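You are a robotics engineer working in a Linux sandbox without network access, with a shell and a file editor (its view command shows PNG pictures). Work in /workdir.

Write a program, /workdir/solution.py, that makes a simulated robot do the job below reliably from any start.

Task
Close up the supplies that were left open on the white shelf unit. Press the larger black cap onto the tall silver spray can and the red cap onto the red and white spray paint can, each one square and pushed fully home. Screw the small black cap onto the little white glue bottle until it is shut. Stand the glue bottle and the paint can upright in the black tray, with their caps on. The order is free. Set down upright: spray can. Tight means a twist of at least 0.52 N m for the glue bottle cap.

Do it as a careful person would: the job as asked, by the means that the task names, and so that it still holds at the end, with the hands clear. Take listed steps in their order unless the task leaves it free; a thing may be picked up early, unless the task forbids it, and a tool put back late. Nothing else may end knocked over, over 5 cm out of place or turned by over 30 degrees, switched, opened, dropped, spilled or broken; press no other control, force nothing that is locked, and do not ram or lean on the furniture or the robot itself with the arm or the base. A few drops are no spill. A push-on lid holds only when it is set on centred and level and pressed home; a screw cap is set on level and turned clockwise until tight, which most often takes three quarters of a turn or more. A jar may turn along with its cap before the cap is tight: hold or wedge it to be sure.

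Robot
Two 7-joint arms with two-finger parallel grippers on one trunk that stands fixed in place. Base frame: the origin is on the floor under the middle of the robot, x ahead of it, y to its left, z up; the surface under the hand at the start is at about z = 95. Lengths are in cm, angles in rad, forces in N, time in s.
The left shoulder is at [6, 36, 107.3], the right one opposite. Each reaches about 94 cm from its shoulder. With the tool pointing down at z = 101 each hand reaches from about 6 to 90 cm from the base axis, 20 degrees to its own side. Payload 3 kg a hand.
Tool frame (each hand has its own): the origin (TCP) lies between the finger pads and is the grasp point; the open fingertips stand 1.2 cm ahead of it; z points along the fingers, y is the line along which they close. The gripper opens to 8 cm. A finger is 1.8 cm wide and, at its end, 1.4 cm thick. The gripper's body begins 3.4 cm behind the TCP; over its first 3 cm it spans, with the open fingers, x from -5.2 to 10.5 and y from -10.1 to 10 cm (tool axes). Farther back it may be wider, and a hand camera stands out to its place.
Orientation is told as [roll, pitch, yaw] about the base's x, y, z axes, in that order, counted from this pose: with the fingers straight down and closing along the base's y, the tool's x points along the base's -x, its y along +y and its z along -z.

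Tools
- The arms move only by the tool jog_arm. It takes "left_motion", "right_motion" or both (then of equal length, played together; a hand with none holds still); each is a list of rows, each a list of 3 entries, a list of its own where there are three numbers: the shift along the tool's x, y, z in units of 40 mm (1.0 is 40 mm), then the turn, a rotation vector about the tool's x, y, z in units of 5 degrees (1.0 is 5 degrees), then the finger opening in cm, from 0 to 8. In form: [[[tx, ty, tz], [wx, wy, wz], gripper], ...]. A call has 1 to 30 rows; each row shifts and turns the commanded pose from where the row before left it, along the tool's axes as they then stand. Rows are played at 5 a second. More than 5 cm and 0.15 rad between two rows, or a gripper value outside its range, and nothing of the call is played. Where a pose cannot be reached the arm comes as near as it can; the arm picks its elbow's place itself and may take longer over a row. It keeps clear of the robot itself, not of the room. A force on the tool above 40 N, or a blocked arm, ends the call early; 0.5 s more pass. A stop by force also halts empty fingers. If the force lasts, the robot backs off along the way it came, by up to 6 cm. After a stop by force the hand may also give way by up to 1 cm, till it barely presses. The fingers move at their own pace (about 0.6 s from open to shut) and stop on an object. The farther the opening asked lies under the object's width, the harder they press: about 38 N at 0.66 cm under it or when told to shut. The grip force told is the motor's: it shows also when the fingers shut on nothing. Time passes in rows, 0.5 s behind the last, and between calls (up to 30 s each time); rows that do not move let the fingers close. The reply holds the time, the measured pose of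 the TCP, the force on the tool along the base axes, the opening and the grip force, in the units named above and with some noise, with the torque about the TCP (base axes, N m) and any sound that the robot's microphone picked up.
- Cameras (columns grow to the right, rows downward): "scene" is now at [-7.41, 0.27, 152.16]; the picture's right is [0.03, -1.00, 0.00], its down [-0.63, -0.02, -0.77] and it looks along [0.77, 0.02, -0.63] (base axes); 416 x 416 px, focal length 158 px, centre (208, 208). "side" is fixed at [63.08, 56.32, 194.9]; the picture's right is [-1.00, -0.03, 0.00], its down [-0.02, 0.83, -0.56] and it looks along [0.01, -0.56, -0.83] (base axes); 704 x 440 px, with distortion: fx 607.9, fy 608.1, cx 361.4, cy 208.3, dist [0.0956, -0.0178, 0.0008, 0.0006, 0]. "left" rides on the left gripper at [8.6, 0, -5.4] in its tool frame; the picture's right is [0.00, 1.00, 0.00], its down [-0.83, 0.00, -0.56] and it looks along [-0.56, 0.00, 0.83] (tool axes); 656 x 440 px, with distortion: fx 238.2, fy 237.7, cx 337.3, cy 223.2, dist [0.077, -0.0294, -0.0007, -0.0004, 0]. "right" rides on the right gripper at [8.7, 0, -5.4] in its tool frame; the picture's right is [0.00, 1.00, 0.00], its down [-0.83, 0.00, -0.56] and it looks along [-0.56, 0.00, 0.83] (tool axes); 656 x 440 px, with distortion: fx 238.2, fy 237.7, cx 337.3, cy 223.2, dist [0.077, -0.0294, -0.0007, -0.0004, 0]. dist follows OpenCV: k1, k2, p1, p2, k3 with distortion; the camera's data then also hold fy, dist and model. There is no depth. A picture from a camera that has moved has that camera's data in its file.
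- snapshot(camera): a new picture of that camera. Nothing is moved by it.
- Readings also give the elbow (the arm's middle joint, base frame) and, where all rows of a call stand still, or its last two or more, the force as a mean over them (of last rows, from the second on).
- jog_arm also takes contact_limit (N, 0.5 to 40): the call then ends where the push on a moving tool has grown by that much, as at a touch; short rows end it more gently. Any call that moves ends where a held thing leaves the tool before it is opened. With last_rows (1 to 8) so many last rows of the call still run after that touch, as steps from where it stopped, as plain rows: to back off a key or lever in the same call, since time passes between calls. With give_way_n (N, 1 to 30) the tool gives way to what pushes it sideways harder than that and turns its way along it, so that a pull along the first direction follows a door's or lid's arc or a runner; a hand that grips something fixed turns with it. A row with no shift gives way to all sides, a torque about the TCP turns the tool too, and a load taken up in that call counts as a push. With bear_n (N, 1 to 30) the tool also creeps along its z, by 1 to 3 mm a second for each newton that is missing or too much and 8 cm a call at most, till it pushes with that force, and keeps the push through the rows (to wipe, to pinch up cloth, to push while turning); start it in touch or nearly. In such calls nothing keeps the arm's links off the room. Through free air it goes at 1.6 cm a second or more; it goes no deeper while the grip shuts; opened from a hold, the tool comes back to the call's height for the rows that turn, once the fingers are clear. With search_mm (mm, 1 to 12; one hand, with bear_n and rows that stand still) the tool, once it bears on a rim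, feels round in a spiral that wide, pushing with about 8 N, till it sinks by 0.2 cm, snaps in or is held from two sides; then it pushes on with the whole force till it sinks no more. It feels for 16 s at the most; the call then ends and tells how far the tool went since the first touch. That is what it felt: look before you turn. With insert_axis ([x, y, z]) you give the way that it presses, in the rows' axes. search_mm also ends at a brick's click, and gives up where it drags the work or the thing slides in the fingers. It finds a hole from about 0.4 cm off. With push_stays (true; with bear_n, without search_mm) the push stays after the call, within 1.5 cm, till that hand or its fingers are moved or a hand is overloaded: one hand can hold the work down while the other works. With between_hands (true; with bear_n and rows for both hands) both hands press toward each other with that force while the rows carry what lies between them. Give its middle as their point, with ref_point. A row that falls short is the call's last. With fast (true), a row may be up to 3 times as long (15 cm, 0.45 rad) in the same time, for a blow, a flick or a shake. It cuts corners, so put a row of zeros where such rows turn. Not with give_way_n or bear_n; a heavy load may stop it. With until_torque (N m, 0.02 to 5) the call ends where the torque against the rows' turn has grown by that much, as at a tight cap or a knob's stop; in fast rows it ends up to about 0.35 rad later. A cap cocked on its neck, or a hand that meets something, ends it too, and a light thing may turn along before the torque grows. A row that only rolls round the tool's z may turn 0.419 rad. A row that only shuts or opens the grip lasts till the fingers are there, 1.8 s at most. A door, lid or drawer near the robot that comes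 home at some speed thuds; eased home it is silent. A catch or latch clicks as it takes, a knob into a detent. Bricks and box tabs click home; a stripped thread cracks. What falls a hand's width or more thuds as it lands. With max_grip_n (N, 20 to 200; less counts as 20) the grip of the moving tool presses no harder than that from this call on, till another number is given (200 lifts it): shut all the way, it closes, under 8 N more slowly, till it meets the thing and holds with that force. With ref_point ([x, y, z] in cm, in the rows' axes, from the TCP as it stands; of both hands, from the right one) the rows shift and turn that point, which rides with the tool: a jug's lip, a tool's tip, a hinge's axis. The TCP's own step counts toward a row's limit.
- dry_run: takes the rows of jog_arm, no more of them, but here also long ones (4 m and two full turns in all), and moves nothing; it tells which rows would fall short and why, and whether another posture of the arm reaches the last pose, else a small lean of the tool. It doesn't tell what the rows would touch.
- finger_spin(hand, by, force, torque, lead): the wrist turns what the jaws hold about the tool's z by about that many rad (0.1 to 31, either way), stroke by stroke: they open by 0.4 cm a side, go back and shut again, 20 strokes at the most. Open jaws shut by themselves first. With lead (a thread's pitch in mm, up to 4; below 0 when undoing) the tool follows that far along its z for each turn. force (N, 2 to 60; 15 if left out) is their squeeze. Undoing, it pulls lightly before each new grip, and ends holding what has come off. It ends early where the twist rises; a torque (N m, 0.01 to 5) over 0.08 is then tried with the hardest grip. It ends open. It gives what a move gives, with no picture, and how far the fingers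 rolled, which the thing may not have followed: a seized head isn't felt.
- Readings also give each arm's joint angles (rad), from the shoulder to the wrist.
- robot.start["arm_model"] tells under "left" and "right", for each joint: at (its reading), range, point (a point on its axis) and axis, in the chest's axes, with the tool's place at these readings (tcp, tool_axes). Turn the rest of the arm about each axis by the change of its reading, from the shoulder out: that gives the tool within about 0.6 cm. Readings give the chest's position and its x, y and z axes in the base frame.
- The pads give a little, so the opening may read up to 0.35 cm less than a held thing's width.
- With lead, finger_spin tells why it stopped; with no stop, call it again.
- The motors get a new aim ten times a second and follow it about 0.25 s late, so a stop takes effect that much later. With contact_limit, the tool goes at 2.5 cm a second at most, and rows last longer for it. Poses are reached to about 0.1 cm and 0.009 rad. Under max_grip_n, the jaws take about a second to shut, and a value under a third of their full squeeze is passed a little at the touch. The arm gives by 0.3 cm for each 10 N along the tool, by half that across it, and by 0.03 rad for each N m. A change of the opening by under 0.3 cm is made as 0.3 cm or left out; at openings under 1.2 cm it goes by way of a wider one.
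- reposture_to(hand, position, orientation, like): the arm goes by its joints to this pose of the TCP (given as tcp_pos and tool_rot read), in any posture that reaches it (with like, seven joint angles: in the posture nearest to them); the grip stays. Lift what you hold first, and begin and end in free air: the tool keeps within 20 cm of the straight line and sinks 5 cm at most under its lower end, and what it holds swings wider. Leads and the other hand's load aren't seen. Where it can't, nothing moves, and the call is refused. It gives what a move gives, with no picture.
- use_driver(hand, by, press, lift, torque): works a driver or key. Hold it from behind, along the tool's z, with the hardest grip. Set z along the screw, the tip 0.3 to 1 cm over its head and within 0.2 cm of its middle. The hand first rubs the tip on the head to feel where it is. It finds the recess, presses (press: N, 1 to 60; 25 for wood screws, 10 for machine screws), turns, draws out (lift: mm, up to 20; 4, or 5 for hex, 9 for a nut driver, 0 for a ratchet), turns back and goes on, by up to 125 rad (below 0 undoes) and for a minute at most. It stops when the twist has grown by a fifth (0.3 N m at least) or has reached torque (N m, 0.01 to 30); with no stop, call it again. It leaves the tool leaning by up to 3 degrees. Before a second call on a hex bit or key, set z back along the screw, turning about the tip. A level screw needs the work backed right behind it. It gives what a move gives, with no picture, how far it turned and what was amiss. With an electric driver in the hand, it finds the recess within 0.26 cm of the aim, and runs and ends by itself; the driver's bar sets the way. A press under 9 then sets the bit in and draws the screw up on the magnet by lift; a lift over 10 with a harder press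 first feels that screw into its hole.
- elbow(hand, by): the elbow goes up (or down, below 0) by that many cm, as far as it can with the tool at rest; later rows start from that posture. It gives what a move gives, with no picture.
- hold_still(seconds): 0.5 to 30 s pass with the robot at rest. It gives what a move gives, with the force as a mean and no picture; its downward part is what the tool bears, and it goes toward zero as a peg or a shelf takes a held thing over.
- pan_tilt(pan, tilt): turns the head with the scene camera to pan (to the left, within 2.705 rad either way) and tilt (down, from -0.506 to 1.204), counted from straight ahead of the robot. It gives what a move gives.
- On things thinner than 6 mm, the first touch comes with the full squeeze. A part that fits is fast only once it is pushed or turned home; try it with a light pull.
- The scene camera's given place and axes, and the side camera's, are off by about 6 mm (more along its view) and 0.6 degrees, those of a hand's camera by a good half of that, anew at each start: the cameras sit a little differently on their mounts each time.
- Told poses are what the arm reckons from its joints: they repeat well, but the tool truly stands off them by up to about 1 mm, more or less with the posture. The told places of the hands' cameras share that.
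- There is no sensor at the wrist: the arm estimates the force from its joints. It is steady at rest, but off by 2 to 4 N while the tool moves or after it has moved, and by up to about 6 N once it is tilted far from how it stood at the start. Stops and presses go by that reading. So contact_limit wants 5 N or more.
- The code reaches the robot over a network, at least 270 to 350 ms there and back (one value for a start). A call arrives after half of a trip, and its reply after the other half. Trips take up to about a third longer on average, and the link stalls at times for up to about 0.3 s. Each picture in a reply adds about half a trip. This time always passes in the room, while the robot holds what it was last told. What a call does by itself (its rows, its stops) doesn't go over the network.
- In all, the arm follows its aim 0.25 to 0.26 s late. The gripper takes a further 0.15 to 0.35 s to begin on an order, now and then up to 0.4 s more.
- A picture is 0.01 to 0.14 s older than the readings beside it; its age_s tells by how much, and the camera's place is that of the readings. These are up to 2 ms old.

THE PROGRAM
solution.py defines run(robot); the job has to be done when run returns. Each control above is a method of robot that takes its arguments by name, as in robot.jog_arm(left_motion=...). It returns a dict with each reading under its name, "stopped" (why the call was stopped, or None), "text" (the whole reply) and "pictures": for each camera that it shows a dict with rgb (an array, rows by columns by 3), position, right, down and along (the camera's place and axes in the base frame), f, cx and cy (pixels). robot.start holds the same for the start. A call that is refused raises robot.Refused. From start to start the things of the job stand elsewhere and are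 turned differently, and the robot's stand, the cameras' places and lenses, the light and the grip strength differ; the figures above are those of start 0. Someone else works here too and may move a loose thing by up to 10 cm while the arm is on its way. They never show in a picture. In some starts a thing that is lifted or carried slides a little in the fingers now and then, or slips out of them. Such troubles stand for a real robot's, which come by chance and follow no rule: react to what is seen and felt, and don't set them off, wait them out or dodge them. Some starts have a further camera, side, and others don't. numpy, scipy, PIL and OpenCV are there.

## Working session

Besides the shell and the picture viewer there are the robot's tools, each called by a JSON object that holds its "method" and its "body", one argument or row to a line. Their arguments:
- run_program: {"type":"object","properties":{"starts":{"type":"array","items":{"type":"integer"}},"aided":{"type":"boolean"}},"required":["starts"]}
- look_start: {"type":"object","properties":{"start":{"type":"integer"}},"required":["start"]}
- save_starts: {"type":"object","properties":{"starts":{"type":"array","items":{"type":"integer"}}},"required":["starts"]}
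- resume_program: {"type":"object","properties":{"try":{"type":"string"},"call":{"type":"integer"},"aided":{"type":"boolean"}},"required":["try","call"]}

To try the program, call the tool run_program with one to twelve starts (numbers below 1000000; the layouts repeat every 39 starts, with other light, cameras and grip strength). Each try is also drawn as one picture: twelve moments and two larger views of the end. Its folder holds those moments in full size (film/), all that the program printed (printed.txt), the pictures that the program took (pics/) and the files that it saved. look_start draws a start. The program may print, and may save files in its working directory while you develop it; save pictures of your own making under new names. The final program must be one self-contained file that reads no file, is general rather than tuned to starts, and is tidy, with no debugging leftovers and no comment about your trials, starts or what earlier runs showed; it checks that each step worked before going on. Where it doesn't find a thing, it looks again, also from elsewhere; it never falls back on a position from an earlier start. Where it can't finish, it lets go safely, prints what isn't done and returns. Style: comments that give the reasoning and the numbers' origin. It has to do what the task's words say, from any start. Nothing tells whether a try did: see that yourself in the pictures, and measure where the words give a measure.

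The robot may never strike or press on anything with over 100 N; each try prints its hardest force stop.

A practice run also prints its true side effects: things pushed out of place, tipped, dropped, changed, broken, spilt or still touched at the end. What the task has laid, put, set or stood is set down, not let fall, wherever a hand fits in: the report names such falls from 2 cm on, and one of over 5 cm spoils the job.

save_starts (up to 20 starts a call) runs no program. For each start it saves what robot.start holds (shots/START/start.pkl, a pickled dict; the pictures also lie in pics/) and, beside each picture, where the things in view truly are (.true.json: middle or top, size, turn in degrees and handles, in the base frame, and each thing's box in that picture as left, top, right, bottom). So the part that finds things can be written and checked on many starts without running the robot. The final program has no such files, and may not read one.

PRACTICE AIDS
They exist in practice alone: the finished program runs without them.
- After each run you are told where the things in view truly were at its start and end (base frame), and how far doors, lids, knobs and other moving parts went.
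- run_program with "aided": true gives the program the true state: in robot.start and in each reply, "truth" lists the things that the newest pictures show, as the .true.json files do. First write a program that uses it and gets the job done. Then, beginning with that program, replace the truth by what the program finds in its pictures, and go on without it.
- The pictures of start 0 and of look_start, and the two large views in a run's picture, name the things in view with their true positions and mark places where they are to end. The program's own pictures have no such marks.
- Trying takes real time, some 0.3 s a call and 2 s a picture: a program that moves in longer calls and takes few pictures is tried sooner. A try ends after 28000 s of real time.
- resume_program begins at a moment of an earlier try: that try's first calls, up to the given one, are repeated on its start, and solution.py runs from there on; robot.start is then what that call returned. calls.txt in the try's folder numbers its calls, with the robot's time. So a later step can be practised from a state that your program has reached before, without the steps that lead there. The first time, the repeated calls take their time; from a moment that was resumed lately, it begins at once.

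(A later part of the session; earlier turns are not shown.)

View /workdir/runs/030_start237/film.png

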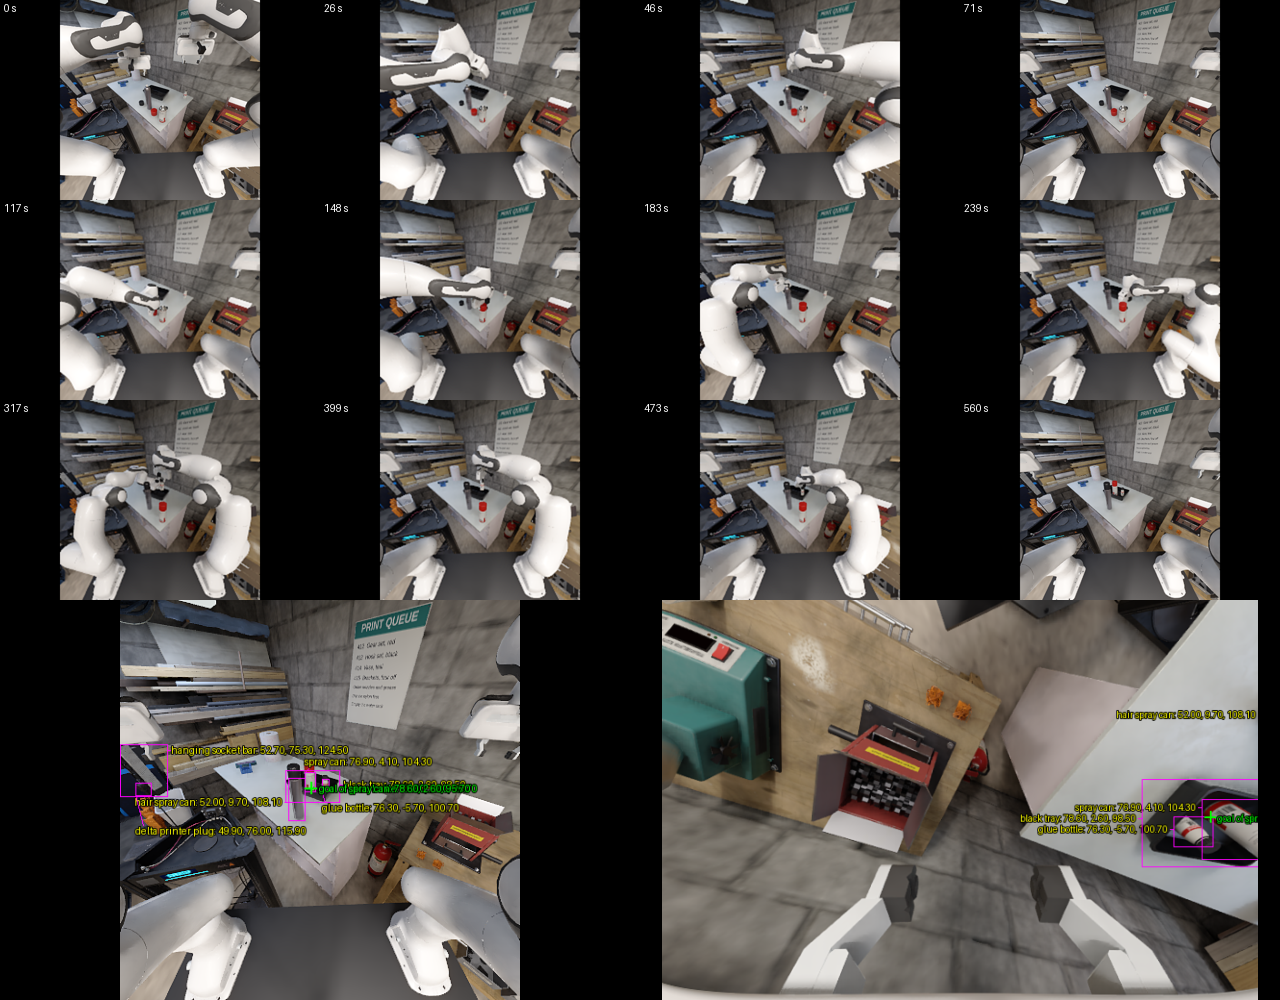

